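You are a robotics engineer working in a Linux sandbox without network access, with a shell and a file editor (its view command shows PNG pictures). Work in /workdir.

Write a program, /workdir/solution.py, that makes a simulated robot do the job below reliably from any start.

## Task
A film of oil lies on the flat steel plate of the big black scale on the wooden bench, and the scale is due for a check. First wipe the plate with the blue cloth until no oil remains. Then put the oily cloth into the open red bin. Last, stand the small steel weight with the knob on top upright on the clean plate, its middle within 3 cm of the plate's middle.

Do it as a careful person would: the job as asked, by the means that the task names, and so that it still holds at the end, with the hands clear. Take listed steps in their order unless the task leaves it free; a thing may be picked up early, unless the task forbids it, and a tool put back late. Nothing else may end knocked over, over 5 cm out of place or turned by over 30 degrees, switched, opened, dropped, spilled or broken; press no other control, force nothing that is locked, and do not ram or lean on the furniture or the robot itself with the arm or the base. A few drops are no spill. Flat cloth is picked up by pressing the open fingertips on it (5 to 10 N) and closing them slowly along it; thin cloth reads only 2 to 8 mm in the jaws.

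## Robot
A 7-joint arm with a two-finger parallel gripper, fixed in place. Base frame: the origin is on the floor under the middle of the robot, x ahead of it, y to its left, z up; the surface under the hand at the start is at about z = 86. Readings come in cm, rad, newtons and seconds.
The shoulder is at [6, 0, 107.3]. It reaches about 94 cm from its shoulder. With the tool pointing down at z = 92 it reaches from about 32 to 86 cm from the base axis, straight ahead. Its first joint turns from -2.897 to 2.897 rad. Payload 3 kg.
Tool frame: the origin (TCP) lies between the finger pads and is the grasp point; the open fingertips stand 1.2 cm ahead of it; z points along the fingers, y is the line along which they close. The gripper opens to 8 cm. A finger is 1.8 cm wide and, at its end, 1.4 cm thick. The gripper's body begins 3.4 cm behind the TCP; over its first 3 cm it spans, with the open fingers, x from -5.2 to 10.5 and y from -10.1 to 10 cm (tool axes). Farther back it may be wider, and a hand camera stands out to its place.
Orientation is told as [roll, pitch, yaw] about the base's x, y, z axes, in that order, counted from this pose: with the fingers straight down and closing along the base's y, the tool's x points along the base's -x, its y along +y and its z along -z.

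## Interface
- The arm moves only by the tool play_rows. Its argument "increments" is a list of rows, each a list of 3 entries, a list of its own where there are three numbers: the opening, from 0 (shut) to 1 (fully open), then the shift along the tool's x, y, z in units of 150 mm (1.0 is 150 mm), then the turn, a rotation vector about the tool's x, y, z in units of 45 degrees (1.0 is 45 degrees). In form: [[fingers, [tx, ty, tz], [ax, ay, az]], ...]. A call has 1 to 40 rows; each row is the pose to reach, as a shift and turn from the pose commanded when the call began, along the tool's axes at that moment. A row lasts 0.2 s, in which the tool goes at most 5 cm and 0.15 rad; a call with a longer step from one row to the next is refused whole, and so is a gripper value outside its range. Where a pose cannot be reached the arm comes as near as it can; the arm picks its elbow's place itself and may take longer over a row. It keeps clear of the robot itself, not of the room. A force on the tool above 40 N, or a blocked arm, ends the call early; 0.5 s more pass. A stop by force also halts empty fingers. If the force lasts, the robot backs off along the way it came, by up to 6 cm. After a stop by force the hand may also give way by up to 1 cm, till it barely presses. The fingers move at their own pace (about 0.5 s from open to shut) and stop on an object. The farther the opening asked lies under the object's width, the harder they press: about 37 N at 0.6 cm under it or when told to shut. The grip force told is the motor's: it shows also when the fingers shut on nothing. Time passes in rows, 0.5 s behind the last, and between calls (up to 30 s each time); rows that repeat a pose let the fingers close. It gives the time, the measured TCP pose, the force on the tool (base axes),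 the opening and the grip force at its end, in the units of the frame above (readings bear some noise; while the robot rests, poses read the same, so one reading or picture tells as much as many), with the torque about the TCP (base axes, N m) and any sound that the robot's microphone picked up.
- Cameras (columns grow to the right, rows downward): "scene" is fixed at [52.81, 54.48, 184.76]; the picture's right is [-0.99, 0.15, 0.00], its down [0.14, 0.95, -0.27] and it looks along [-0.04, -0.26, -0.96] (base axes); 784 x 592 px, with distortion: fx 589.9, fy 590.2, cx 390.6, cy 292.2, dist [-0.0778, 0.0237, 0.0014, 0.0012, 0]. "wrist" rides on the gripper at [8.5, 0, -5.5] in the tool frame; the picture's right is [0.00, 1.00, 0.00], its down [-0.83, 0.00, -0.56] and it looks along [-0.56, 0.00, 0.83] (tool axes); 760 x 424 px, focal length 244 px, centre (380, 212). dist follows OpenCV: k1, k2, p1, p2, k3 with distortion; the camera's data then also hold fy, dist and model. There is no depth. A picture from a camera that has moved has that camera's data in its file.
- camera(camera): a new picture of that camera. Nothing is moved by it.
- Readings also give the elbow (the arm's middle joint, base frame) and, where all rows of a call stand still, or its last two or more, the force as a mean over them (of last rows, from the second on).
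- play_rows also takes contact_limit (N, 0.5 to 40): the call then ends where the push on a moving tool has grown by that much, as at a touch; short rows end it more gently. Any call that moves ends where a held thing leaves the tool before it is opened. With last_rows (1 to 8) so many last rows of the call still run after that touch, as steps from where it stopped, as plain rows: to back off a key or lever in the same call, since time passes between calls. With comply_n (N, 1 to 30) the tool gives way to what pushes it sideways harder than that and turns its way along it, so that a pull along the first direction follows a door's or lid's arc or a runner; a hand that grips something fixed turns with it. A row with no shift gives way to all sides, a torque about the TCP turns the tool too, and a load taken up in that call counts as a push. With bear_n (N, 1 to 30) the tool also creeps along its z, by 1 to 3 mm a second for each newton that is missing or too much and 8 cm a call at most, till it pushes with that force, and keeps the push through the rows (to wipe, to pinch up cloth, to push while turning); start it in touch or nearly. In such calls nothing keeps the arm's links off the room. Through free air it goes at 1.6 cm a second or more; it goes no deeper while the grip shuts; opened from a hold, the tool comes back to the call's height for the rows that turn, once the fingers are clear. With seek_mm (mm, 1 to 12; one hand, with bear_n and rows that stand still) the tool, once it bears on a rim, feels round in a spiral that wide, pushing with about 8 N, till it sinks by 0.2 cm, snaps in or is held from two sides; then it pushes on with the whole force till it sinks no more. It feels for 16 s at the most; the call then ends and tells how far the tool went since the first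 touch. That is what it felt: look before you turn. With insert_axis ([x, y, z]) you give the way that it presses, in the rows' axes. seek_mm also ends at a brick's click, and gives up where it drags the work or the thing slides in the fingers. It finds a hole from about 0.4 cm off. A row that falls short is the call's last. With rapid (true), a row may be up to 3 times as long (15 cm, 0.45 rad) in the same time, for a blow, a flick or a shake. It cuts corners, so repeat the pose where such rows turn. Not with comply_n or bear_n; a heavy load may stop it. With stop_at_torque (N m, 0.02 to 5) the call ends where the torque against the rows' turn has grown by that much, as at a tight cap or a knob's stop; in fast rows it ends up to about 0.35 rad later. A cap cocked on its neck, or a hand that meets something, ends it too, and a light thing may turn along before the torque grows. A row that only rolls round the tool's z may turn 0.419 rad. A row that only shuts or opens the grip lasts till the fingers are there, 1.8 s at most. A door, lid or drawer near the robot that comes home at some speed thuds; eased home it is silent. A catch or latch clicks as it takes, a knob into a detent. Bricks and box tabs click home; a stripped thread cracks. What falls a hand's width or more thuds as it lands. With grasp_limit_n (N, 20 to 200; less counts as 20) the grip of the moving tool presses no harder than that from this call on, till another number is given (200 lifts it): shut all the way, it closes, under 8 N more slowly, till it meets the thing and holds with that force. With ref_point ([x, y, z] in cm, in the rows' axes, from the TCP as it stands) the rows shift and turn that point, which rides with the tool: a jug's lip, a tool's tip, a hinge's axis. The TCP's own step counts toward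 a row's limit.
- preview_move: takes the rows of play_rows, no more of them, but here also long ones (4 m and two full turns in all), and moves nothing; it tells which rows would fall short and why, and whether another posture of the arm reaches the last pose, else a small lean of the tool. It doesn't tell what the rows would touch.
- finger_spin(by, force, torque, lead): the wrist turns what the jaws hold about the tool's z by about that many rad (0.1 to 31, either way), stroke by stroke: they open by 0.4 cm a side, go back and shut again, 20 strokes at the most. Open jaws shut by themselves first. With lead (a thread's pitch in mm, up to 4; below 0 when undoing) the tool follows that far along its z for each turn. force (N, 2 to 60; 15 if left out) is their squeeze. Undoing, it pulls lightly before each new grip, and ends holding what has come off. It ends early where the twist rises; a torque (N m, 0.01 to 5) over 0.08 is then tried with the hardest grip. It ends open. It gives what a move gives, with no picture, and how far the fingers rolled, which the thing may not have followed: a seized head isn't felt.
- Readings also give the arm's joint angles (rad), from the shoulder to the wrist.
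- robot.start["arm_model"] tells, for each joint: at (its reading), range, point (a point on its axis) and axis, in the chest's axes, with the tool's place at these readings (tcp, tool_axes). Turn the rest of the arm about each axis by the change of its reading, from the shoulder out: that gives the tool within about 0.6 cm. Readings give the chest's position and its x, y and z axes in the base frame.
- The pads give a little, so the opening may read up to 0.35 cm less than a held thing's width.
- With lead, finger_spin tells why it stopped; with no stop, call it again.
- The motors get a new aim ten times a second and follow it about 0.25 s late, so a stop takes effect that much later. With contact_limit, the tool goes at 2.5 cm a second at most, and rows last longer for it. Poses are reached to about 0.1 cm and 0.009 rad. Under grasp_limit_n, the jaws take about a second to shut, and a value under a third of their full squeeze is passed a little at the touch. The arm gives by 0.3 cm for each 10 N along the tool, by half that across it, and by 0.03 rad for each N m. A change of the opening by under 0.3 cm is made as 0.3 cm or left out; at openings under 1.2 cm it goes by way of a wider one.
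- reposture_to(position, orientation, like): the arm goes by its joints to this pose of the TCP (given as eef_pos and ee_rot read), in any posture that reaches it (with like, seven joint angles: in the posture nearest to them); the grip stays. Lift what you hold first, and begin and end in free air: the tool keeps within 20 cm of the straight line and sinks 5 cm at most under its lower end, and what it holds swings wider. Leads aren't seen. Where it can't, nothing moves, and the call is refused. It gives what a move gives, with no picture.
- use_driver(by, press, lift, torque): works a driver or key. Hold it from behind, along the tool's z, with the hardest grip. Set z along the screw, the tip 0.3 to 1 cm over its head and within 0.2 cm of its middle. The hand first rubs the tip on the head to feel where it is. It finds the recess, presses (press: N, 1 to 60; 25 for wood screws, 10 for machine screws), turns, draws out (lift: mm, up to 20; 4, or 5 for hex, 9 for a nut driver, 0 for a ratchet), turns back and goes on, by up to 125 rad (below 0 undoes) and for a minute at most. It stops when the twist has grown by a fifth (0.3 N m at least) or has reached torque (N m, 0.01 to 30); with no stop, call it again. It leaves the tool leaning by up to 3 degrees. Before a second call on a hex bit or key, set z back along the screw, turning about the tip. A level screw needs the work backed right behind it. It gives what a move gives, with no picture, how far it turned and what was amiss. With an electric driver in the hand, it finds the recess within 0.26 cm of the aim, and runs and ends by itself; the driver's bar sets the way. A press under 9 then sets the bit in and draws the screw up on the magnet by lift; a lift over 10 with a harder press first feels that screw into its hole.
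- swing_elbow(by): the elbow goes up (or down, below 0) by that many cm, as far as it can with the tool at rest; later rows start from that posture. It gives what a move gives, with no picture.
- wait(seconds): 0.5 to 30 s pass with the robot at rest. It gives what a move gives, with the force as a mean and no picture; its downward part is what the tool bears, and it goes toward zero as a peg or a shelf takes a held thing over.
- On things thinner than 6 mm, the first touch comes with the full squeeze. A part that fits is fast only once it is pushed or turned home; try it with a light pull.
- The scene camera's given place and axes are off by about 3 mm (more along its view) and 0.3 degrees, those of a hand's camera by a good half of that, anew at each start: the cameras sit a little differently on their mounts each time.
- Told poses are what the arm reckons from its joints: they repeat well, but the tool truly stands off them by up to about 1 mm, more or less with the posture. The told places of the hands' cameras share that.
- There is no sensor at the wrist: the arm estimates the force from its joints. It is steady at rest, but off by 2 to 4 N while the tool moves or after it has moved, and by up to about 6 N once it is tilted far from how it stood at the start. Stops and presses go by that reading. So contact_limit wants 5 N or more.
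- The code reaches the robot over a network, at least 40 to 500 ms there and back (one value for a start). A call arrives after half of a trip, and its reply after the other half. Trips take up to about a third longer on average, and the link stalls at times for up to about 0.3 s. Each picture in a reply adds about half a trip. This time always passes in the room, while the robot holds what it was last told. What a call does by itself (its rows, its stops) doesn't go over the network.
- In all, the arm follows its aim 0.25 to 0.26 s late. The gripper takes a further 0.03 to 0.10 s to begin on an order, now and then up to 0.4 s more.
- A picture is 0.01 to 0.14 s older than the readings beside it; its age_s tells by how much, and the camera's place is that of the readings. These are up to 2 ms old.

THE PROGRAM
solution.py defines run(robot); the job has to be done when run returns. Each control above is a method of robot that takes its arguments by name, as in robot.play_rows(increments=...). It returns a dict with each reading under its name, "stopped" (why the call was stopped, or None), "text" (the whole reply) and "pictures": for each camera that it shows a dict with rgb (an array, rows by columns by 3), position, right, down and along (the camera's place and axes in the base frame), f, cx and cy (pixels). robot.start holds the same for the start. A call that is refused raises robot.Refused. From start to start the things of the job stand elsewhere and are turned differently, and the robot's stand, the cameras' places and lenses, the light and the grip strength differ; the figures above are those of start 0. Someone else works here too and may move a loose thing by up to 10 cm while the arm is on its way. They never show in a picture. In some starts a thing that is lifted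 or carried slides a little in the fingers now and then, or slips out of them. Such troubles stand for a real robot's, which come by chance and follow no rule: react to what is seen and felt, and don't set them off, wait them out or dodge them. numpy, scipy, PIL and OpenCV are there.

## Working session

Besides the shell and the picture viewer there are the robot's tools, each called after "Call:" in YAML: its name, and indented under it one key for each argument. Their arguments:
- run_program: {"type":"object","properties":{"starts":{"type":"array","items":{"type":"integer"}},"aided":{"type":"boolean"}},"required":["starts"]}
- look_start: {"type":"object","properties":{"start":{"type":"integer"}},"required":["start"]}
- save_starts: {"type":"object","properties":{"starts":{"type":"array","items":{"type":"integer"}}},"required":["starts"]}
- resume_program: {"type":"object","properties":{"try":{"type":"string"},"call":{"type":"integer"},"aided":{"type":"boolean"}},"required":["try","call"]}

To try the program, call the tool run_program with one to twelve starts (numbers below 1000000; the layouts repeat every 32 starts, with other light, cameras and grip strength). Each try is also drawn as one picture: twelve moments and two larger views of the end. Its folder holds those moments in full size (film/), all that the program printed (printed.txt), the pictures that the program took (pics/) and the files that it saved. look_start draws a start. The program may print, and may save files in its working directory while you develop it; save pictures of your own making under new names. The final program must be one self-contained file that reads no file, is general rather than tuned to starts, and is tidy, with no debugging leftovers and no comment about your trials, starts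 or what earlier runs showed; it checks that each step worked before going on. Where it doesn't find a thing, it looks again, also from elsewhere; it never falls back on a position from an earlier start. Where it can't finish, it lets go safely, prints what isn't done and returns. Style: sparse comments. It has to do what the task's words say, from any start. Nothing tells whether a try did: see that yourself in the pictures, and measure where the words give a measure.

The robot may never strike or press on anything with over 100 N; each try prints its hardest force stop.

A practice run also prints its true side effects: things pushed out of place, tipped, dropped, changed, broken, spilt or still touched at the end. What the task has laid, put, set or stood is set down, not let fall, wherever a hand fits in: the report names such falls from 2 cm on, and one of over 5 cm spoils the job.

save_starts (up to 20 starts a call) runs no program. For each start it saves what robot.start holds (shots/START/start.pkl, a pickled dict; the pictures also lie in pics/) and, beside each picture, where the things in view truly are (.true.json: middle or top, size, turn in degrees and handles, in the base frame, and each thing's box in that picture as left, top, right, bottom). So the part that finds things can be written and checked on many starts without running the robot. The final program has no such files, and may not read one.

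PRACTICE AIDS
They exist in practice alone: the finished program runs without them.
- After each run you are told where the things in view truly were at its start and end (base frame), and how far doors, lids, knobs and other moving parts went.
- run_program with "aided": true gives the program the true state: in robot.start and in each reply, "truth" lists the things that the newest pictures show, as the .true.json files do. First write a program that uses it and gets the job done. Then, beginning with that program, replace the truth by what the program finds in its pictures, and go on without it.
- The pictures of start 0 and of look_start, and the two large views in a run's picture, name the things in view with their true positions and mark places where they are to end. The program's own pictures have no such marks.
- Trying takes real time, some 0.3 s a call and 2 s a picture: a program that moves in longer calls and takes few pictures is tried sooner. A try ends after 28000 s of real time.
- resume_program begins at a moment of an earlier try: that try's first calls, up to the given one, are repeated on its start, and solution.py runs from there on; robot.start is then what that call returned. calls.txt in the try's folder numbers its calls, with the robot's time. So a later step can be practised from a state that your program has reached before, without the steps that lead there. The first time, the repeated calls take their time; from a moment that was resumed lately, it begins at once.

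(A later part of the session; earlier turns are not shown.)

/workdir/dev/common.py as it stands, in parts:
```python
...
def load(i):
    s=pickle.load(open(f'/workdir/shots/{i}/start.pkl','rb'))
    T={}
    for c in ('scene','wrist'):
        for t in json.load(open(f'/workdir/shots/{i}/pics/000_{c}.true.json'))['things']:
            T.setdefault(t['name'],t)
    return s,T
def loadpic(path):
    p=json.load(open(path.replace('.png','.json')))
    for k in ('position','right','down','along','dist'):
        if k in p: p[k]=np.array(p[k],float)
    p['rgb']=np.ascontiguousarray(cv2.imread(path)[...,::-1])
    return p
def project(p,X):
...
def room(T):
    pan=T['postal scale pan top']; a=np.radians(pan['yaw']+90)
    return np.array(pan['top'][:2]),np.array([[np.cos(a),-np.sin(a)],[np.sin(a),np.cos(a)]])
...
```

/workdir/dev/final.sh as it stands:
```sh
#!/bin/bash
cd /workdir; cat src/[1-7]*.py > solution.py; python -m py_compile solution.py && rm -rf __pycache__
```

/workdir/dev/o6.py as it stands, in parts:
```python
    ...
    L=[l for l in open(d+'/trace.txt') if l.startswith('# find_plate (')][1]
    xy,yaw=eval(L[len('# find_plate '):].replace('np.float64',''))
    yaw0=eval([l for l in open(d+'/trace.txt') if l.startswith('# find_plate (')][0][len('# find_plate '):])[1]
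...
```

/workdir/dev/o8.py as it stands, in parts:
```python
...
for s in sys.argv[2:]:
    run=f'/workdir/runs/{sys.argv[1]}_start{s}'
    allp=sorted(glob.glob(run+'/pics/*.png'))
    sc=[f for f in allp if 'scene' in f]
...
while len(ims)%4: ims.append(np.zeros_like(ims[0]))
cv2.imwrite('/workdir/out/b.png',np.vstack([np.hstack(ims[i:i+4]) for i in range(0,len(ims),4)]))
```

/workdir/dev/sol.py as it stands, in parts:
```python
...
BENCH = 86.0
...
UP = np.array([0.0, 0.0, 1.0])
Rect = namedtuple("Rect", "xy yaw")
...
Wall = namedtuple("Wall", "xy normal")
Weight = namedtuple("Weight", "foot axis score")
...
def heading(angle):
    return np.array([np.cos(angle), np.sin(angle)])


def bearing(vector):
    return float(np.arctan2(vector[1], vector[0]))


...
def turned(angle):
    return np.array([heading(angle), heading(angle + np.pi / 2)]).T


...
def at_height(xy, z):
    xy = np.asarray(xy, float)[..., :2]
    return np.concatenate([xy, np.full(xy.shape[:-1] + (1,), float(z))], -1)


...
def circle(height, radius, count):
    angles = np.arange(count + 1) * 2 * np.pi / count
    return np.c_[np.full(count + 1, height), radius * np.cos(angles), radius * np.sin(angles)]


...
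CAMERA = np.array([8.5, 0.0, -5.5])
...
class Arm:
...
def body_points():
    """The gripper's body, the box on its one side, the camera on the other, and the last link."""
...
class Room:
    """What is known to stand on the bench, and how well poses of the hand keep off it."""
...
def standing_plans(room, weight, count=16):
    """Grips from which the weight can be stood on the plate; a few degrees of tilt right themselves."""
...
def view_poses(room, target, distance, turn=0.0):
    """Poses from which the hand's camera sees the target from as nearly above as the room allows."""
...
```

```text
truly, parts that move: postal scale pan slides from -1 (shut) to 9 (open) mm: 0 at the start, 0 to 0.7 on the way, 0.1 at the end; postal scale tare button slides from 0 (shut) to 2 (open) mm: -0 at the start, -0 to -0 on the way, -0 at the end; postal scale power switch turns from -9 (shut) to 9 (open) degrees: -9 at the start, -9 to -9 on the way, -9 at the end; insert press ram slides from -2 (shut) to 72 (open) mm: -0 at the start, -0 to -0 on the way, -0 at the end; insert press lever turns from 0 (shut) to 75 (open) degrees: -0 at the start, -0 to -0 on the way, -0 at the end; insert press power switch turns from -9 (shut) to 9 (open) degrees: -9 at the start, -9 to -9 on the way, -9 at the end; insert press sliding jig slides from 0 (shut) to 100 (open) mm: 0 at the start, 0 to 0 on the way, 0 at the end; hardware cabinet magnets drawer slides from 0 (shut) to 125 (open) mm: 0 at the start, 0 to 0 on the way, 0 at the end
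The plate is wiped, the cloth is in the bin and the weight stands on the plate.

start 433: the program ran to its end; ended at 189 s after 70 calls; force stops 0; side effects: none; picture: runs/035_start433/film.png
truly, at the start (base frame, cm): microfiber cloth middle [53.2, 45.8, 86.1], its own corners [[43.4, 56.1, 86.2], [42.9, 36.6, 86.1], [62.1, 35.9, 86.1], [63.1, 55.5, 86.1]], 100% lying open; reject bin middle [32.2, 40.9, 88.7], turned -27.0 degrees; check weight middle [67.5, 39.7, 88.7], turned -88.0 degrees; postal scale pan top top [46.6, 16.0, 91.2], turned -90.0 degrees; postal scale power switch middle [31.1, 25.4, 89.2], turned to -9.0 degrees (shut -9.0, open 9.0); postal scale pan middle [46.6, 16.0, 90.9], slid to 0.0 (shut -0.1, open 0.9); postal scale middle [43.1, 15.5, 87.7], turned -90.0 degrees; postal scale tare button middle [31.3, 6.8, 89.1], slid to -0.0 (shut 0.0, open 0.2); magnifier lamp head middle [14.0, 55.4, 120.7], turned to 0.1 degrees (shut -45.0, open 45.0); color fan deck purple leaf middle [45.2, 62.3, 89.1], turned to 42.0 degrees (shut -80.0, open 80.0)
truly, at the end (base frame, cm): microfiber cloth middle [32.0, 40.5, 87.9], its own corners [[35.3, 38.2, 86.4], [26.0, 40.5, 86.4], [30.1, 44.6, 86.8], [38.6, 42.9, 86.4]], 23% lying open; reject bin middle [32.2, 40.9, 88.7], turned -27.0 degrees; check weight middle [46.5, 15.9, 93.9], turned -88.0 degrees; postal scale pan top top [46.6, 16.0, 91.2], turned -90.0 degrees; postal scale pan middle [46.6, 16.0, 90.9], slid to 0.01 (shut -0.1, open 0.9); postal scale middle [43.1, 15.5, 87.7], turned -90.0 degrees; postal scale power switch middle [31.1, 25.4, 89.2], turned to -9.0 degrees (shut -9.0, open 9.0); insert press power switch middle [80.6, 8.5, 90.8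], turned to -9.0 degrees (shut -9.0, open 9.0); insert press ram middle [80.0, -3.0, 113.6], slid to -0.0 (shut -0.2, open 7.2); sensor housing middle [55.0, -15.0, 87.2], turned -107.0 degrees; insert press sliding jig middle [77.7, -3.0, 88.2], slid to 0.0 (shut 0.0, open 10.0); star knob middle [86.5, 31.5, 101.8], turned -6.0 degrees; hardware cabinet springs drawer middle [90.2, 21.0, 108.8], slid to 0.0 (shut 0.0, open 12.5); hardware cabinet clips drawer middle [90.2, 21.0, 102.0], slid to 0.0 (shut 0.0, open 12.5); nut middle [86.0, 31.5, 94.1], turned -90.0 degrees; washer middle [89.5, 21.0, 93.9], turned -90.0 degrees
truly, parts that move: postal scale power switch turns from -9 (shut) to 9 (open) degrees: -9 at the start, -9 to -9 on the way, -9 at the end; postal scale pan slides from -1 (shut) to 9 (open) mm: 0 at the start, 0 to 0.6 on the way, 0.1 at the end; postal scale tare button slides from 0 (shut) to 2 (open) mm: -0 at the start, -0 to -0 on the way, -0 at the end; magnifier lamp head turns from -45 (shut) to 45 (open) degrees: 0.1 at the start, 0.1 to 0.1 on the way, 0.1 at the end; color fan deck purple leaf turns from -80 (shut) to 80 (open) degrees: 42 at the start, 42 to 42 on the way, 42 at the end; insert press ram slides from -2 (shut) to 72 (open) mm: -0 at the start, -0 to -0 on the way, -0 at the end; insert press power switch turns from -9 (shut) to 9 (open) degrees: -9 at the start, -9 to -9 on the way, -9 at the end; insert press sliding jig slides from 0 (shut) to 100 (open) mm: 0 at the start, 0 to 0 on the way, 0 at the end
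The plate is wiped, the cloth is in the bin and the weight stands on the plate.

start 434: the program ran to its end; ended at 196 s after 82 calls; force stops 0; side effects: none; picture: runs/035_start434/film.png
truly, at the start (base frame, cm): microfiber cloth middle [53.2, 50.8, 86.1], its own corners [[43.4, 61.1, 86.2], [42.9, 41.6, 86.1], [62.1, 40.9, 86.1], [63.1, 60.5, 86.1]], 100% lying open; reject bin middle [33.0, 47.4, 88.7], turned 61.0 degrees; check weight middle [75.3, 16.5, 88.7], turned 64.0 degrees; postal scale pan top top [46.6, 21.0, 91.2], turned -90.0 degrees; postal scale tare button middle [31.3, 11.8, 89.1], slid to -0.0 (shut 0.0, open 0.2); postal scale pan middle [46.6, 21.0, 90.9], slid to 0.0 (shut -0.1, open 0.9); postal scale power switch middle [31.1, 30.4, 89.2], turned to -9.0 degrees (shut -9.0, open 9.0); postal scale middle [43.1, 20.5, 87.7], turned -90.0 degrees
truly, at the end (base frame, cm): microfiber cloth middle [32.2, 48.2, 88.0], its own corners [[32.3, 46.6, 86.4], [27.2, 43.7, 86.4], [31.4, 49.1, 86.4], [32.1, 52.4, 86.8]], 22% lying open; reject bin middle [33.0, 47.4, 88.7], turned 61.0 degrees; check weight middle [46.2, 21.3, 93.9], turned 157.0 degrees; postal scale pan top top [46.6, 21.0, 91.2], turned -90.0 degrees; postal scale pan middle [46.6, 21.0, 90.9], slid to 0.01 (shut -0.1, open 0.9); postal scale middle [43.1, 20.5, 87.7], turned -90.0 degrees; postal scale power switch middle [31.1, 30.4, 89.2], turned to -9.0 degrees (shut -9.0, open 9.0); insert press power switch middle [80.6, 13.5, 90.8], turned to -9.0 degrees (shut -9.0, open 9.0); insert press ram middle [80.0, 2.0, 113.6], slid to -0.0 (shut -0.2, open 7.2); sensor housing middle [55.0, -10.0, 87.2], turned -107.0 degrees; insert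 press sliding jig middle [77.7, 2.0, 88.2], slid to 0.0 (shut 0.0, open 10.0); hardware cabinet springs drawer middle [90.2, 26.0, 108.8], slid to 0.0 (shut 0.0, open 12.5); hardware cabinet clips drawer middle [90.2, 26.0, 102.0], slid to 0.0 (shut 0.0, open 12.5); nut middle [86.0, 36.5, 94.1], turned -90.0 degrees; washer middle [89.5, 26.0, 93.9], turned -90.0 degrees; hardware cabinet washers drawer middle [90.2, 26.0, 95.2], slid to 0.0 (shut 0.0, open 12.5)
truly, parts that move: postal scale tare button slides from 0 (shut) to 2 (open) mm: -0 at the start, -0 to -0 on the way, -0 at the end; postal scale pan slides from -1 (shut) to 9 (open) mm: 0 at the start, 0 to 0.5 on the way, 0.1 at the end; postal scale power switch turns from -9 (shut) to 9 (open) degrees: -9 at the start, -9 to -9 on the way, -9 at the end; insert press ram slides from -2 (shut) to 72 (open) mm: -0 at the start, -0 to -0 on the way, -0 at the end; insert press power switch turns from -9 (shut) to 9 (open) degrees: -9 at the start, -9 to -9 on the way, -9 at the end; insert press sliding jig slides from 0 (shut) to 100 (open) mm: 0 at the start, 0 to 0 on the way, 0 at the end; hardware cabinet knobs drawer slides from 0 (shut) to 125 (open) mm: 0 at the start, 0 to 0 on the way, 0 at the end; hardware cabinet springs drawer slides from 0 (shut) to 125 (open) mm: 0 at the start, 0 to 0 on the way, 0 at the end
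Trying again: the weight is not where it was seen
The plate is wiped, the cloth is in the bin and the weight stands on the plate.
```

```bash
cd /workdir/dev; ls ../runs/035_start420/pics/*.png | xargs -n1 basename | tr '\n' ' '; cat > o9.py <<'E'
from common import *
import sys
run=f'/workdir/runs/{sys.argv[1]}'; P=np.array(list(map(float,sys.argv[2].split(',')))); first=int(sys.argv[3]); ims=[]
for f in sorted(glob.glob(run+'/pics/*.png')):
    n=int(f.split('/')[-1][:3])
    if n<first: continue
    p=loadpic(f); uv=project(p,P)
    if not np.isfinite(uv).all() or not(0<uv[0]<p['rgb'].shape[1] and 0<uv[1]<p['rgb'].shape[0]): continue
    h=int(14*p['f']/np.linalg.norm(P-p['position']))
    c=cv2.resize(cv2.getRectSubPix(p['rgb'][...,::-1].copy(),(2*h,2*h),tuple(map(float,uv))),(300,300),interpolation=cv2.INTER_CUBIC)
    cv2.putText(c,f.split('/')[-1][:5]+f' d={np.linalg.norm(P-p["position"]):.0f}',(5,20),0,.6,(0,255,255),2); ims.append(c)
ims=ims[:15]
while len(ims)%5: ims.append(np.zeros_like(ims[0]))
cv2.imwrite('/workdir/out/b.png',np.vstack([np.hstack(ims[i:i+5]) for i in range(0,len(ims),5)]))
E
python o9.py 035_start420 79.4,64.9,88.7 50
```

```text
000_scene.png 000_wrist.png 002_wrist.png 006_wrist.png 010_wrist.png 019_wrist.png 022_wrist.png 056_wrist.png 058_wrist.png 061_wrist.png 071_wrist.png 072_scene.png 075_wrist.png 079_wrist.png 082_wrist.png 084_scene.png 087_wrist.png 091_wrist.png 094_wrist.png 098_wrist.png 101_wrist.png 104_wrist.png 108_wrist.png 111_wrist.png 115_wrist.png 117_scene.png 120_wrist.png 124_wrist.png 127_wrist.png 130_wrist.png 133_wrist.png 137_wrist.png 140_wrist.png 143_wrist.png 
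```

View /workdir/out/b.png

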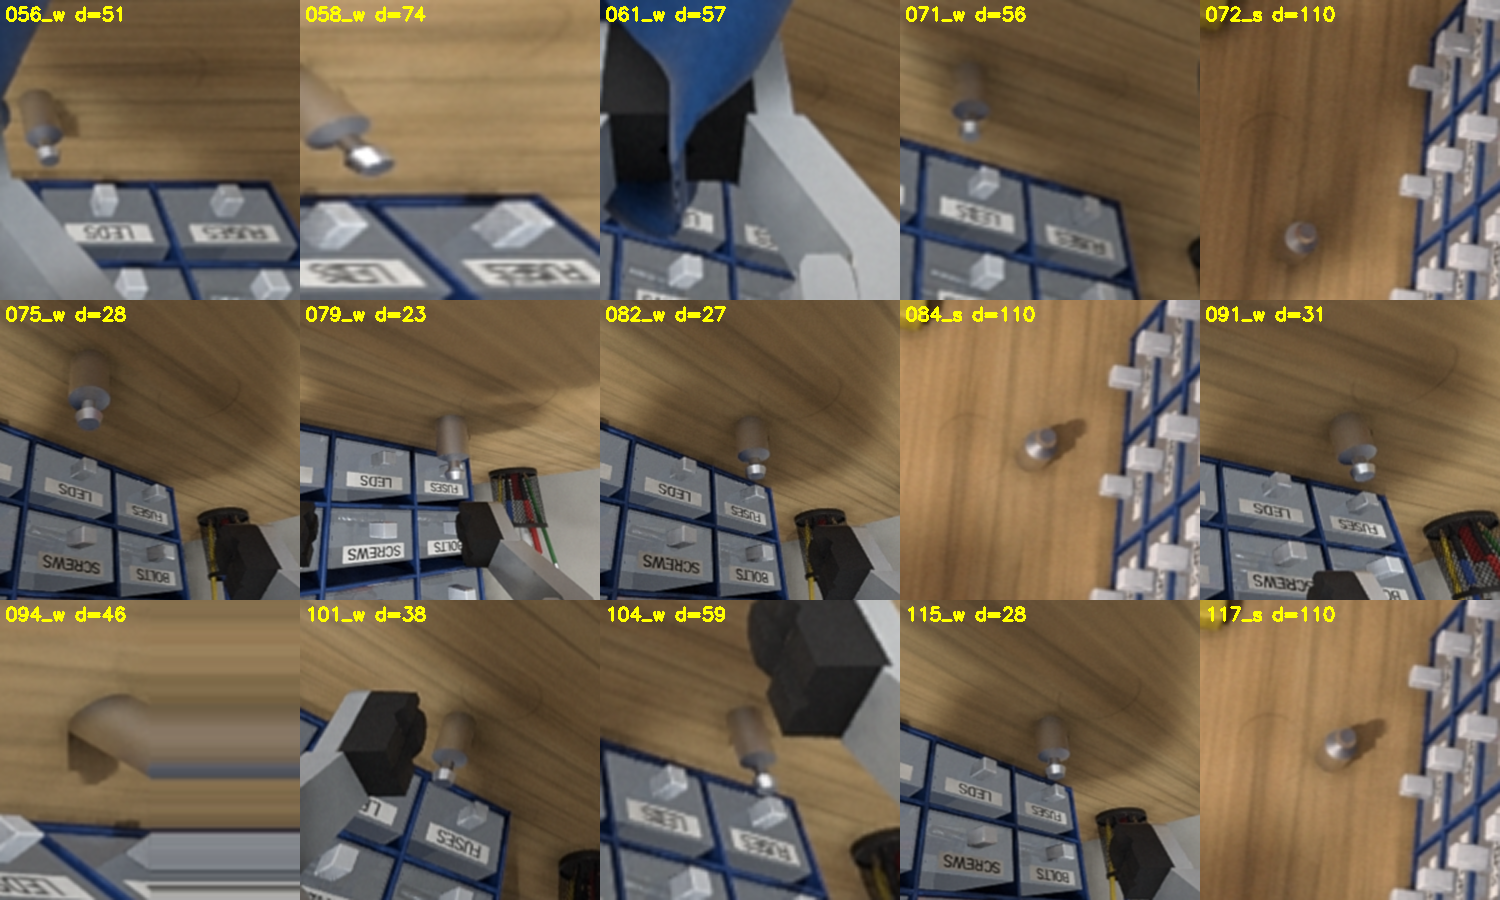

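```bash
cd /workdir/dev; cat > r1.py <<'E'
from common import *
import sol,os
from sol import *
class R: pass
rows={}
for d in sorted(glob.glob('/workdir/shots/*')):
    i=int(d.split('/')[-1]); s,T=load(i)
    if 'check weight' in T and i%32 not in rows:
        w=np.array(T['check weight']['centre']); rows[i%32]=(i,round(float(np.linalg.norm(w[:2]-[6,0])),1),w[:2].tolist(),T['postal scale pan top']['top'][:2])
for k in sorted(rows,key=lambda k:-rows[k][1])[:14]: print(k,rows[k])
print(len(rows))
r=R(); r.start=load(rows[4][0])[0]; arm=Arm(r); room=Room(arm)
room.plate=Rect(np.array([51.6,26.]),0.0); room.wall=Wall(np.array([87.5,50.]),np.array([-1.,0]))
for ang in (0.72,0.55):
  for d in np.arange(86,96,1.0):
    xy=arm.shoulder[:2]+d*heading(ang); w=Weight(at_height(xy,BENCH),UP,1); room.weight=w
    v=view_poses(room,at_height(xy,BENCH+2),21)
    p=sorted(standing_plans(room,w),key=lambda e:e.cost)
    print(ang,d,np.round(xy,1),'views',len(v),'plan',np.round(p[0].cost,1) if p else None, np.round(p[0].grip[2:],2) if p else '')
E
python r1.py; cat o5.py | head -30
```

```text
14 (1006, 90.3, [83.8, 45.9], [51.6, 21.0])
4 (1028, 90.1, [76.8, 55.8], [51.6, 26.0])
20 (1012, 86.2, [70.6, 57.0], [46.6, 21.0])
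0 (0, 86.1, [82.2, 40.1], [51.6, 26.0])
23 (1015, 85.0, [74.1, 50.8], [51.6, 26.0])
31 (1023, 84.6, [79.7, 41.6], [51.6, 21.0])
16 (1008, 83.5, [74.1, 48.3], [46.6, 16.0])
15 (1007, 83.1, [75.7, 45.2], [46.6, 21.0])
2 (1026, 83.1, [78.1, 41.3], [51.6, 16.0])
10 (10, 81.8, [75.0, 43.9], [51.6, 16.0])
27 (1019, 81.7, [67.4, 53.9], [46.6, 21.0])
5 (1029, 79.2, [71.8, 44.0], [46.6, 21.0])
13 (1005, 78.8, [68.7, 47.8], [41.6, 16.0])
6 (1030, 77.9, [70.5, 43.7], [51.6, 21.0])
32
0.72 86.0 [70.7 56.7] views 10 plan 0.2 [88.6   0.61  0.34  0.24]
0.72 87.0 [71.4 57.4] views 10 plan 0.2 [88.6   0.61  0.4   0.28]
0.72 88.0 [72.2 58. ] views 10 plan 0.4 [88.6   0.7   0.37  0.31]
0.72 89.0 [72.9 58.7] views 8 plan 0.5 [88.6   3.49  0.66  0.24]
0.72 90.0 [73.7 59.3] views 5 plan 0.6 [88.6   3.58  0.63  0.3 ]
0.72 91.0 [74.4 60. ] views 3 plan 0.9 [89.4   3.67  0.73  0.42]
0.72 92.0 [75.2 60.7] views 1 plan 1.3 [89.4   3.67  0.73  0.42]
0.72 93.0 [75.9 61.3] views 0 plan 102.5 [89.4   3.75  0.69  0.48]
0.72 94.0 [76.7 62. ] views 0 plan 107.0 [89.4   3.75  0.69  0.48]
0.72 95.0 [77.4 62.6] views 0 plan 124.5 [89.4   3.84  0.64  0.54]
0.55 86.0 [79.3 44.9] views 10 plan 0.3 [8.86e+01 1.70e-01 4.80e-01 8.00e-02]
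0.55 87.0 [80.2 45.5] views 10 plan 0.4 [88.6   0.26  0.47  0.13]
0.55 88.0 [81. 46.] views 10 plan 0.6 [89.    0.26  0.54  0.14]
0.55 89.0 [81.9 46.5] views 5 plan 0.9 [89.4   0.17  0.62  0.11]
0.55 90.0 [82.7 47. ] views 3 plan 1.5 [89.4   0.26  0.61  0.16]
0.55 91.0 [83.6 47.6] views 2 plan 2.5 [89.4   0.17  0.69  0.12]
0.55 92.0 [84.4 48.1] views 0 plan 104.8 [8.94e+01 3.23e+00 8.30e-01 7.00e-02]
0.55 93.0 [85.3 48.6] views 0 plan 111.5 [8.94e+01 3.23e+00 8.30e-01 7.00e-02]
0.55 94.0 [86.1 49.1] views 0 plan 131.3 [89.4   3.32  0.83  0.15]
0.55 95.0 [87.  49.6] views 0 plan 200.1 [89.4   3.32  0.83  0.15]
from common import *
import sys
rows=[]
for a in sys.argv[1:]:
    r,s,px,py=a.split(':'); run=f'/workdir/runs/{r}_start{s}'
    allp=sorted(glob.glob(run+'/pics/*.png')); o=np.array([float(px),float(py)])
    k=[i for i,f in enumerate(allp) if 'scene' in f][1]
    fs=[f for f in allp[k+1:-1] if 'wrist' in f][:9]; row=[]
    for f in fs:
        im=ortho(loadpic(f),o,np.eye(2),(-24,24),(-24,24),87.5,0.24)[...,::-1].copy()
        cv2.drawMarker(im,(100,100),(0,0,255),0,8); cv2.putText(im,s+' '+f.split('/')[-1][:3],(5,18),0,.5,(0,255,255),1); row.append(im)
    row=np.hstack(row); rows.append(np.pad(row,((0,0),(0,9*im.shape[1]-row.shape[1]),(0,0))))
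cv2.imwrite('/workdir/out/a.png',np.vstack(rows))
```

```bash
cd /workdir/dev; python - <<'E'
from common import *
for i in (1026,10):
    s,T=load(i); print(s['eef_pos'],s['ee_rot'],s['joint angles'],s['elbow'])
    for k in T:
        if 'lamp' in k: print(T[k])
for n in (418,426):
    p=loadpic(f'/workdir/runs/035_start{n}/pics/000_wrist.png'); print(n,p['position'],p['along'],p['right'])
ims=[]
for n in (418,426):
    fs=sorted(glob.glob(f'/workdir/runs/035_start{n}/film/*.png')); print([f.split('/')[-1] for f in fs])
    ims.append(np.hstack([cv2.imread(f'/workdir/runs/035_start{n}/pics/000_scene.png'),cv2.resize(cv2.imread(fs[0]),(784,592))]))
cv2.imwrite('/workdir/out/b.png',np.vstack(ims))
E
```

```text
[41.52, 27.16, 114.86] [0.0, 0.0, 0.0] [0.628, -0.351, 0.023, 2.243, 0.009, 1.25, 0.646] [3.31, -1.71, 139.8]
{'name': 'magnifier lamp head', 'centre': [19.0, 55.4, 120.7], 'handles': [[19.0, 49.0, 120.7]], 'moves': 'turns', 'axis': [1.0, 0.0, 0.0], 'pivot': [19.0, 62.8, 120.6], 'now': 0.1, 'shut_open': [-45.0, 45.0], 'box': [575, 82, 700, 182]}
[40.24, 34.37, 118.35] [0.0, 0.0, 0.0] [0.75, -0.241, 0.033, 2.047, 0.009, 1.335, 0.78] [6.11, 0.51, 140.0]
{'name': 'magnifier lamp head', 'centre': [19.0, 55.4, 120.7], 'handles': [[19.0, 49.0, 120.7]], 'moves': 'turns', 'axis': [1.0, 0.0, 0.0], 'pivot': [19.0, 62.8, 120.6], 'now': 0.1, 'shut_open': [-45.0, 45.0], 'box': [581, -12, 696, 20]}
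418 [ 16.17  49.24 129.05] [ 0.5623  0.0011 -0.8269] [8.0e-04 1.0e+00 1.8e-03]
426 [  0.88  39.92 119.56] [ 0.5618 -0.0026 -0.8273] [ 0.0026  1.     -0.0014]
['00_0s.png', '01_22s.png', '02_36s.png', '03_61s.png', '04_82s.png', '05_96s.png', '06_119s.png', '07_136s.png', '08_154s.png', '09_182s.png', '10_205s.png', '11_239s.png']
['00_0s.png', '01_15s.png', '02_30s.png', '03_45s.png', '04_63s.png', '05_79s.png', '06_96s.png', '07_113s.png', '08_127s.png', '09_144s.png', '10_160s.png', '11_178s.png']
```

View /workdir/out/b.png

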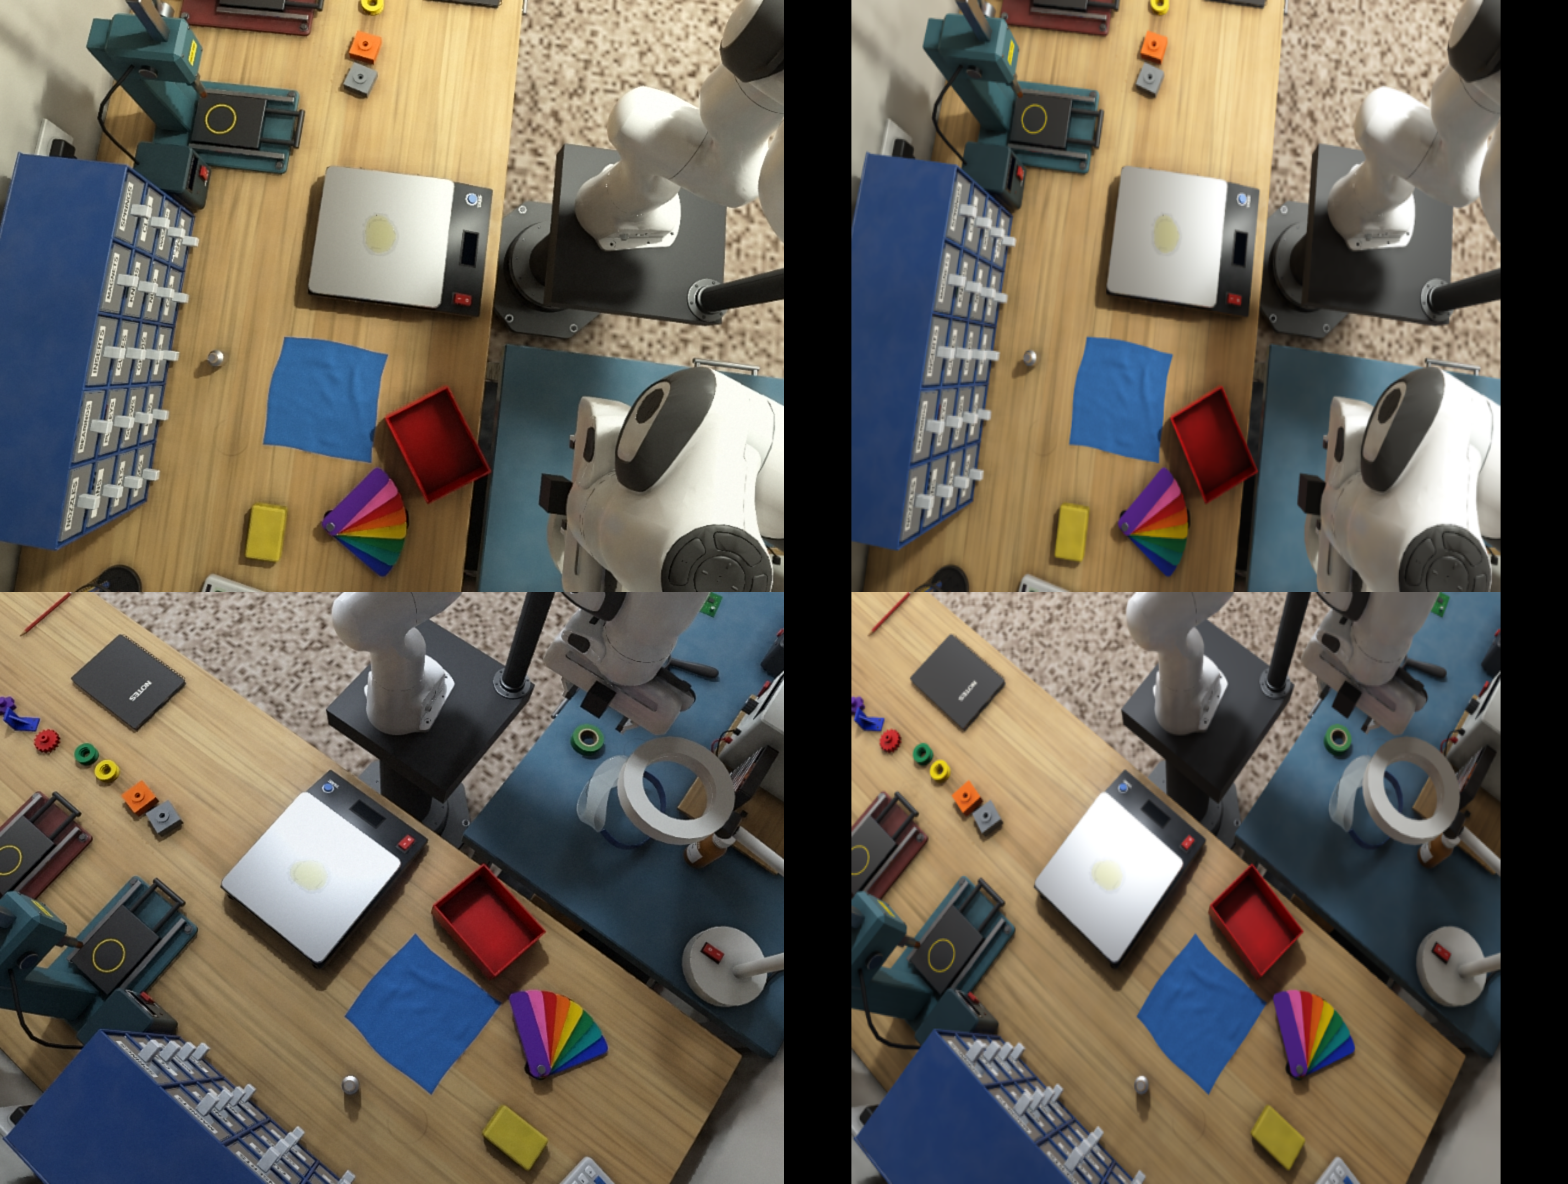

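```bash
cd /workdir; cp solution.py dev/final_v3.py; printf 'def run(robot):\n    print(robot.start["eef_pos"])\n' > solution.py; cd dev; cat > st.py <<'E'
from common import *
import sol
from sol import *
A=np.array([[0,1,0],[-.83,0,-.56],[-.56,0,.83]]); A/=np.linalg.norm(A,axis=1,keepdims=True)
lay={}
for d in glob.glob('/workdir/shots/*'):
    i=int(d.split('/')[-1]); lay.setdefault(i%32,load(i)[1]['postal scale pan top'])
out={}
for d in glob.glob('/workdir/shots/*')+glob.glob('/workdir/runs/0[0-9][0-9]_start*'):
    n=int(d.split('/')[-1].split('start')[-1])
    if n in out: continue
    try: p=json.load(open(d+'/pics/000_wrist.json'))
    except Exception: continue
    R=np.array([p['right'],p['down'],p['along']]).T@A; P=np.array(p['position'])-R@CAMERA
    t=lay[n%32]; out[n]=(P,R,np.array(t['top'][:2]),np.radians(t['yaw']+90))
pickle.dump(out,open('starts.pkl','wb')); print(len(out))
import matplotlib; matplotlib.use('Agg'); import matplotlib.pyplot as plt
E
python st.py 2>&1 | tail -1; python - <<'E'
import pickle,numpy as np,cv2
from sol import *
S=pickle.load(open('starts.pkl','rb')); print(len(S))
im=np.full((900,900,3),255,np.uint8); px=lambda q:(int(450-6*q[1]),int(450-6*q[0]))
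cv2.rectangle(im,px((-11.5,-11.5)),px((11.5,11.5)),(0,0,0)); cv2.circle(im,px((-32.6,39.4)),44,(0,128,0),2); cv2.line(im,px((-32.6,46)),px((-32.6,80)),(0,128,0),2)
cv2.line(im,px((36,-2)),px((36,45)),(255,0,0),2); cv2.circle(im,px((33.4,-19)),30,(128,128,0),2)
for n,(P,R,o,a) in S.items():
    q=(P[:2]-o)@turned(a); sh=(np.array([6,0])-o)@turned(a)
    cv2.circle(im,px(sh),4,(0,0,0),-1); cv2.circle(im,px(q),2,(0,0,255),-1); cv2.putText(im,f'{P[2]-100:.0f}',px(q),0,.35,(0,0,160))
cv2.imwrite('../out/b.png',im)
print(np.percentile([v[0][2] for v in S.values()],[0,10,50,90,100]),np.percentile([np.linalg.norm(v[0][:2]-[6,0]) for v in S.values()],[0,10,50,90,100]))
print(sorted(set(round(bearing(-v[1][:,0]),1) for v in S.values())))
E
```

```text
ModuleNotFoundError: No module named 'matplotlib'
264
[112.66723919 113.7359785  118.01219299 122.34175903 123.58113182] [31.92286923 34.61372616 41.77138841 49.23882601 54.02699816]
[0.0]
```

Call:
resume_program:
  try: "035_start418"
  call: 1

```text
start 418: the program ran to its end; ended at 3 s after 0 calls; force stops 0; side effects: none; picture: runs/036_start418/film.png
truly, at the start (base frame, cm): microfiber cloth middle [58.2, 45.8, 86.1], its own corners [[48.4, 56.1, 86.2], [47.9, 36.6, 86.1], [67.1, 35.9, 86.1], [68.1, 55.5, 86.1]], 100% lying open; reject bin middle [37.6, 50.7, 88.7], turned 124.0 degrees; check weight middle [78.1, 41.3, 88.7], turned 136.0 degrees; postal scale pan top top [51.6, 16.0, 91.2], turned -90.0 degrees; magnifier lamp head middle [19.0, 55.4, 120.7], turned to 0.1 degrees (shut -45.0, open 45.0); postal scale power switch middle [36.1, 25.4, 89.2], turned to -9.0 degrees (shut -9.0, open 9.0); color fan deck purple leaf middle [50.2, 62.3, 89.1], turned to 42.0 degrees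 (shut -80.0, open 80.0); color fan deck pink leaf middle [49.3, 63.2, 88.8], turned to 30.0 degrees (shut -80.0, open 80.0)
truly, at the end (base frame, cm): microfiber cloth middle [58.2, 45.8, 86.1], its own corners [[48.4, 56.1, 86.2], [47.9, 36.6, 86.1], [67.1, 35.9, 86.1], [68.1, 55.5, 86.1]], 100% lying open; reject bin middle [37.6, 50.7, 88.7], turned 124.0 degrees; check weight middle [78.1, 41.3, 88.7], turned 136.0 degrees; postal scale pan top top [51.6, 16.0, 91.2], turned -90.0 degrees; postal scale pan middle [51.6, 16.0, 90.9], slid to 0.0 (shut -0.1, open 0.9); postal scale middle [48.1, 15.5, 87.7], turned -90.0 degrees; postal scale power switch middle [36.1, 25.4, 89.2], turned to -9.0 degrees (shut -9.0, open 9.0); postal scale tare button middle [36.3, 6.8, 89.1], slid to -0.0 (shut 0.0, open 0.2); insert press ram middle [85.0, -3.0, 113.6], slid to -0.0 (shut -0.2, open 7.2); sensor housing middle [60.0, -15.0, 87.2], turned -107.0 degrees; insert press power switch middle [85.6, 8.5, 90.8], turned to -9.0 degrees (shut -9.0, open 9.0)
truly, parts that move: magnifier lamp head turns from -45 (shut) to 45 (open) degrees: 0.1 at the start, 0.1 to 0.1 on the way, 0.1 at the end; postal scale power switch turns from -9 (shut) to 9 (open) degrees: -9 at the start, -9 to -9 on the way, -9 at the end; color fan deck purple leaf turns from -80 (shut) to 80 (open) degrees: 42 at the start, 42 to 42 on the way, 42 at the end; color fan deck pink leaf turns from -80 (shut) to 80 (open) degrees: 30 at the start, 30 to 30 on the way, 30 at the end; postal scale pan slides from -1 (shut) to 9 (open) mm: 0 at the start, 0 to 0 on the way, 0 at the end; postal scale tare button slides from 0 (shut) to 2 (open) mm: -0 at the start, -0 to -0 on the way, -0 at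 the end; insert press ram slides from -2 (shut) to 72 (open) mm: -0 at the start, -0 to -0 on the way, -0 at the end; insert press power switch turns from -9 (shut) to 9 (open) degrees: -9 at the start, -9 to -9 on the way, -9 at the end
[48.72, 16.25, 112.01]
```

View /workdir/out/b.png

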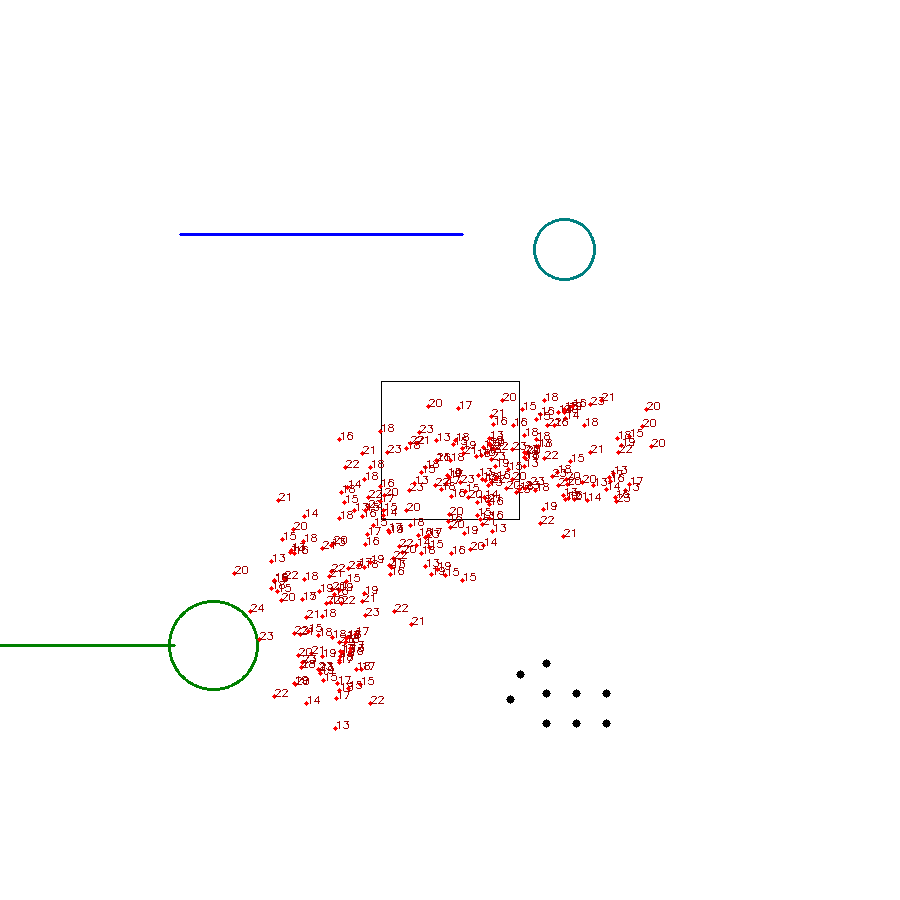

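```bash
cd /workdir; cp dev/sol.py solution.py; sed -n 48,75p runs/035_start418/calls.txt | tr '\n' ';'; echo;  sed -n 48,62p runs/035_start426/calls.txt | tr '\n' ';'
```

```text
48 139.7 s play_rows;49 146.1 s play_rows;50 149.8 s play_rows;51 153.9 s play_rows;52 154.0 s camera;53 154.4 s camera;54 154.6 s preview_move;55 157.5 s play_rows;56 157.7 s camera;57 160.9 s preview_move;58 162.4 s play_rows;59 162.5 s camera;60 164.2 s play_rows;61 166.7 s play_rows;62 168.3 s play_rows;63 170.6 s play_rows;64 171.9 s play_rows;65 173.8 s play_rows;66 176.4 s wait;67 176.6 s preview_move;68 178.4 s play_rows;69 178.6 s camera;70 180.1 s preview_move;71 182.0 s play_rows;72 182.2 s camera;73 185.8 s preview_move;74 187.3 s play_rows;75 187.5 s camera;
48 127.3 s preview_move;49 131.7 s play_rows;50 133.9 s play_rows;51 137.3 s play_rows;52 143.6 s play_rows;53 147.4 s play_rows;54 150.2 s play_rows;55 150.3 s camera;56 150.5 s camera;57 150.7 s preview_move;58 153.5 s play_rows;59 153.6 s camera;60 156.5 s preview_move;61 157.9 s play_rows;62 158.0 s camera;
```

Call:
run_program:
  starts: [418,426]

```text
start 418: the program ran to its end; ended at 209 s after 82 calls; force stops 0; side effects: none; picture: runs/037_start418/film.png
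truly, at the start (base frame, cm): microfiber cloth middle [58.2, 45.8, 86.1], its own corners [[48.4, 56.1, 86.2], [47.9, 36.6, 86.1], [67.1, 35.9, 86.1], [68.1, 55.5, 86.1]], 100% lying open; reject bin middle [37.6, 50.7, 88.7], turned 124.0 degrees; check weight middle [78.1, 41.3, 88.7], turned 136.0 degrees; postal scale pan top top [51.6, 16.0, 91.2], turned -90.0 degrees; magnifier lamp head middle [19.0, 55.4, 120.7], turned to 0.1 degrees (shut -45.0, open 45.0); postal scale power switch middle [36.1, 25.4, 89.2], turned to -9.0 degrees (shut -9.0, open 9.0); color fan deck purple leaf middle [50.2, 62.3, 89.1], turned to 42.0 degrees (shut -80.0, open 80.0); color fan deck pink leaf middle [49.3, 63.2, 88.8], turned to 30.0 degrees (shut -80.0, open 80.0)
truly, at the end (base frame, cm): microfiber cloth middle [38.3, 50.8, 88.2], its own corners [[36.8, 54.8, 86.8], [41.0, 44.2, 87.3], [38.6, 49.7, 86.5], [32.7, 56.6, 86.4]], 23% lying open; reject bin middle [37.6, 50.7, 88.7], turned 124.0 degrees; check weight middle [51.7, 16.0, 93.9], turned 155.0 degrees; postal scale pan top top [51.6, 16.0, 91.2], turned -90.0 degrees; postal scale pan middle [51.6, 16.0, 90.9], slid to 0.01 (shut -0.1, open 0.9); postal scale middle [48.1, 15.6, 87.7], turned -90.0 degrees; postal scale power switch middle [36.1, 25.4, 89.2], turned to -9.0 degrees (shut -9.0, open 9.0); insert press power switch middle [85.6, 8.5, 90.8], turned to -9.0 degrees (shut -9.0, open 9.0); insert press ram middle [85.0, -3.0, 113.6], slid to -0.0 (shut -0.2, open 7.2); sensor housing middle [60.0, -15.0, 87.2], turned -107.0 degrees; insert press sliding jig middle [82.7, -3.0, 88.2], slid to 0.0 (shut 0.0, open 10.0); star knob middle [91.5, 31.5, 101.8], turned -6.0 degrees; hardware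 cabinet springs drawer middle [95.2, 21.0, 108.8], slid to 0.0 (shut 0.0, open 12.5); hardware cabinet clips drawer middle [95.2, 21.0, 102.0], slid to 0.0 (shut 0.0, open 12.5); nut middle [91.0, 31.5, 94.1], turned -90.0 degrees; washer middle [94.5, 21.0, 93.9], turned -90.0 degrees
truly, parts that move: magnifier lamp head turns from -45 (shut) to 45 (open) degrees: 0.1 at the start, 0.1 to 0.6 on the way, 0.6 at the end; postal scale power switch turns from -9 (shut) to 9 (open) degrees: -9 at the start, -9 to -9 on the way, -9 at the end; color fan deck purple leaf turns from -80 (shut) to 80 (open) degrees: 42 at the start, 42 to 42 on the way, 42 at the end; color fan deck pink leaf turns from -80 (shut) to 80 (open) degrees: 30 at the start, 30 to 30 on the way, 30 at the end; postal scale pan slides from -1 (shut) to 9 (open) mm: 0 at the start, 0 to 0.7 on the way, 0.1 at the end; postal scale tare button slides from 0 (shut) to 2 (open) mm: -0 at the start, -0 to -0 on the way, -0 at the end; insert press ram slides from -2 (shut) to 72 (open) mm: -0 at the start, -0 to -0 on the way, -0 at the end; insert press power switch turns from -9 (shut) to 9 (open) degrees: -9 at the start, -9 to -9 on the way, -9 at the end
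Trying again: the weight slipped out
The plate is wiped, the cloth is in the bin and the weight stands on the plate.

start 426: the program ran to its end; ended at 171 s after 73 calls; force stops 0; side effects: none; picture: runs/037_start426/film.png
truly, at the start (base frame, cm): microfiber cloth middle [58.2, 45.8, 86.1], its own corners [[48.4, 56.1, 86.2], [47.9, 36.6, 86.1], [67.1, 35.9, 86.1], [68.1, 55.5, 86.1]], 100% lying open; reject bin middle [39.0, 45.6, 88.7], turned -102.0 degrees; check weight middle [75.0, 43.9, 88.7], turned 9.0 degrees; postal scale pan top top [51.6, 16.0, 91.2], turned -90.0 degrees; magnifier lamp head middle [19.0, 55.4, 120.7], turned to 0.1 degrees (shut -45.0, open 45.0); safety goggles middle [4.0, 53.0, 89.7], turned 0.0 degrees; insulating tape middle [-5.0, 40.0, 86.9], turned -90.0 degrees; flux bottle middle [3.0, 70.0, 91.5], turned 0.0 degrees; postal scale power switch middle [36.1, 25.4, 89.2], turned to -9.0 degrees (shut -9.0, open 9.0); bench power supply test fan middle [-10.0, 68.3, 93.6], turned to -0.0 degrees (shut 0.0, open 360.0); magnifier lamp arm middle [19.0, 78.9, 118.7], turned to 0.0 degrees (shut -50.0, open 50.0)
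truly, at the end (base frame, cm): microfiber cloth middle [39.4, 45.9, 88.1], its own corners [[38.4, 46.8, 86.4], [38.9, 40.6, 87.3], [40.0, 46.6, 86.4], [37.9, 51.4, 86.6]], 24% lying open; reject bin middle [39.0, 45.6, 88.7], turned -102.0 degrees; check weight middle [51.5, 16.2, 93.9], turned 4.0 degrees; postal scale pan top top [51.6, 16.0, 91.2], turned -90.0 degrees; postal scale pan middle [51.6, 16.0, 90.9], slid to 0.01 (shut -0.1, open 0.9); postal scale middle [48.1, 15.5, 87.7], turned -90.0 degrees; postal scale power switch middle [36.1, 25.4, 89.2], turned to -9.0 degrees (shut -9.0, open 9.0); postal scale tare button middle [36.3, 6.8, 89.1], slid to -0.0 (shut 0.0, open 0.2); insert press power switch middle [85.6, 8.5, 90.8], turned to -9.0 degrees (shut -9.0, open 9.0); insert press ram middle [85.0, -3.0, 113.6], slid to -0.0 (shut -0.2, open 7.2); sensor housing middle [60.0, -15.0, 87.2], turned -107.0 degrees; insert press sliding jig middle [82.7, -3.0, 88.2], slid to 0.0 (shut 0.0, open 10.0); hardware cabinet springs drawer middle [95.2, 21.0, 108.8], slid to 0.0 (shut 0.0, open 12.5); hardware cabinet clips drawer middle [95.2, 21.0, 102.0], slid to 0.0 (shut 0.0, open 12.5); nut middle [91.0, 31.5, 94.1], turned -90.0 degrees; washer middle [94.5, 21.0, 93.9], turned -90.0 degrees
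truly, parts that move: magnifier lamp head turns from -45 (shut) to 45 (open) degrees: 0.1 at the start, 0.1 to 0.7 on the way, 0.7 at the end; postal scale power switch turns from -9 (shut) to 9 (open) degrees: -9 at the start, -9 to -9 on the way, -9 at the end; bench power supply test fan turns from 0 (shut) to 360 (open) degrees: -0 at the start, -0 to -0 on the way, -0 at the end; magnifier lamp arm turns from -50 (shut) to 50 (open) degrees: 0 at the start, 0 to 0 on the way, 0 at the end; postal scale pan slides from -1 (shut) to 9 (open) mm: 0 at the start, 0 to 0.7 on the way, 0.1 at the end; postal scale tare button slides from 0 (shut) to 2 (open) mm: -0 at the start, -0 to -0 on the way, -0 at the end; insert press ram slides from -2 (shut) to 72 (open) mm: -0 at the start, -0 to -0 on the way, -0 at the end; insert press power switch turns from -9 (shut) to 9 (open) degrees: -9 at the start, -9 to -9 on the way, -9 at the end
The plate is wiped, the cloth is in the bin and the weight stands on the plate.
```

```bash
cd /workdir; bash dev/final.sh; cd dev; cat > lamp.py <<'E'
from common import *
import sys,sol
from sol import *
START=load(1026)[0]; M=START['arm_model']; CH=np.array(START['chest position'])
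def fk(q):
    pts=np.array(M['point'],float); ax=np.array(M['axis'],float); tcp=np.array(M['tcp'],float); T=np.array(M['tool_axes'],float)
    for k in range(7):
        R=Rotation.from_rotvec(ax[k]*(q[k]-M['at'][k])).as_matrix(); o=pts[k].copy()
        pts[k+1:]=(pts[k+1:]-o)@R.T+o; ax[k+1:]=ax[k+1:]@R.T; tcp=R@(tcp-o)+o; T=T@R.T
    return pts+CH,ax,tcp+CH,T.T
def ring(P,c):
    d=P-c; return np.hypot(np.maximum(np.hypot(d[...,0],d[...,1])-7.3,0),np.maximum(abs(d[...,2])-1.2,0))
def dists(q,c):
    p,ax,tcp,R=fk(q); t=np.linspace(0,1,21)[:,None]
    fore=p[3]+t*(p[5]-p[3]); bul=fore[12:]+6*ax[5]; bul2=fore[12:]-6*ax[5]
    link=tcp-R[:,2]*np.linspace(11,29,10)[:,None]
    return dict(hand=ring(body_points()@R.T+tcp,c).min(),link7=ring(link,c).min()-4.6,wrist=ring(p[5][None],c).min(),fore=ring(fore,c).min(),bulge=ring(bul,c).min(),bulge2=ring(bul2,c).min())
if __name__=='__main__':
  for run in sys.argv[1:]:
    L=[e for e in pickle.load(open(f'/workdir/runs/{run}/log.pkl','rb')) if e['kind']=='move']; c=np.array([19,55.4,120.7])
    for a,b in zip(L[:-1],L[1:]):
        ds=[dists(np.array(a['q'])*(1-s)+s*np.array(b['q']),c) for s in np.linspace(0,1,11)]
        m={k:round(min(d[k] for d in ds),1) for k in ds[0]}
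        if min(m.values())<12: print(run[-3:],b['t'],b['p'],b['rot'],b['q'],b['F'],m)
E
python lamp.py 037_start418 037_start426 | sed 's/np.float64//g'
```

```text
418 136.1 [38.25, 50.08, 107.02] [-0.024, -0.389, 1.998] [0.469, 0.058, 0.466, 2.077, 0.408, 0.841, -1.309] [-0.1, -1.6, 0.1] {'hand': (7.1), 'link7': (11.0), 'wrist': (16.6), 'fore': (16.6), 'bulge': (11.9), 'bulge2': (21.9)}
418 138.4 [38.34, 50.1, 97.47] [-0.016, -0.386, 1.995] [0.485, 0.206, 0.473, 2.162, 0.403, 0.627, -1.36] [-0.8, 0.3, -0.1] {'hand': (7.9), 'link7': (11.0), 'wrist': (16.0), 'fore': (16.0), 'bulge': (10.3), 'bulge2': (21.7)}
418 142.0 [38.31, 50.05, 90.55] [-0.016, -0.384, 1.995] [0.499, 0.346, 0.469, 2.187, 0.389, 0.469, -1.396] [-1.1, -1.5, 0.7] {'hand': (12.7), 'link7': (13.6), 'wrist': (16.3), 'fore': (16.3), 'bulge': (10.4), 'bulge2': (22.2)}
426 130.5 [39.15, 45.2, 106.92] [0.131, -0.185, 1.328] [0.48, -0.014, 0.407, 2.122, 0.255, 0.935, -0.595] [1.2, -1.3, 1.3] {'hand': (6.9), 'link7': (12.7), 'wrist': (18.8), 'fore': (18.8), 'bulge': (13.7), 'bulge2': (24.3)}
426 132.7 [39.19, 45.15, 97.5] [0.138, -0.178, 1.327] [0.49, 0.126, 0.414, 2.222, 0.229, 0.714, -0.607] [-0.2, -1.6, 0.0] {'hand': (6.9), 'link7': (12.7), 'wrist': (18.2), 'fore': (18.2), 'bulge': (12.4), 'bulge2': (24.1)}
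426 136.1 [39.13, 45.23, 91.02] [0.133, -0.183, 1.327] [0.506, 0.253, 0.405, 2.258, 0.19, 0.546, -0.604] [0.2, -1.1, 2.6] {'hand': (10.9), 'link7': (14.4), 'wrist': (18.3), 'fore': (18.3), 'bulge': (12.4), 'bulge2': (24.3)}
```

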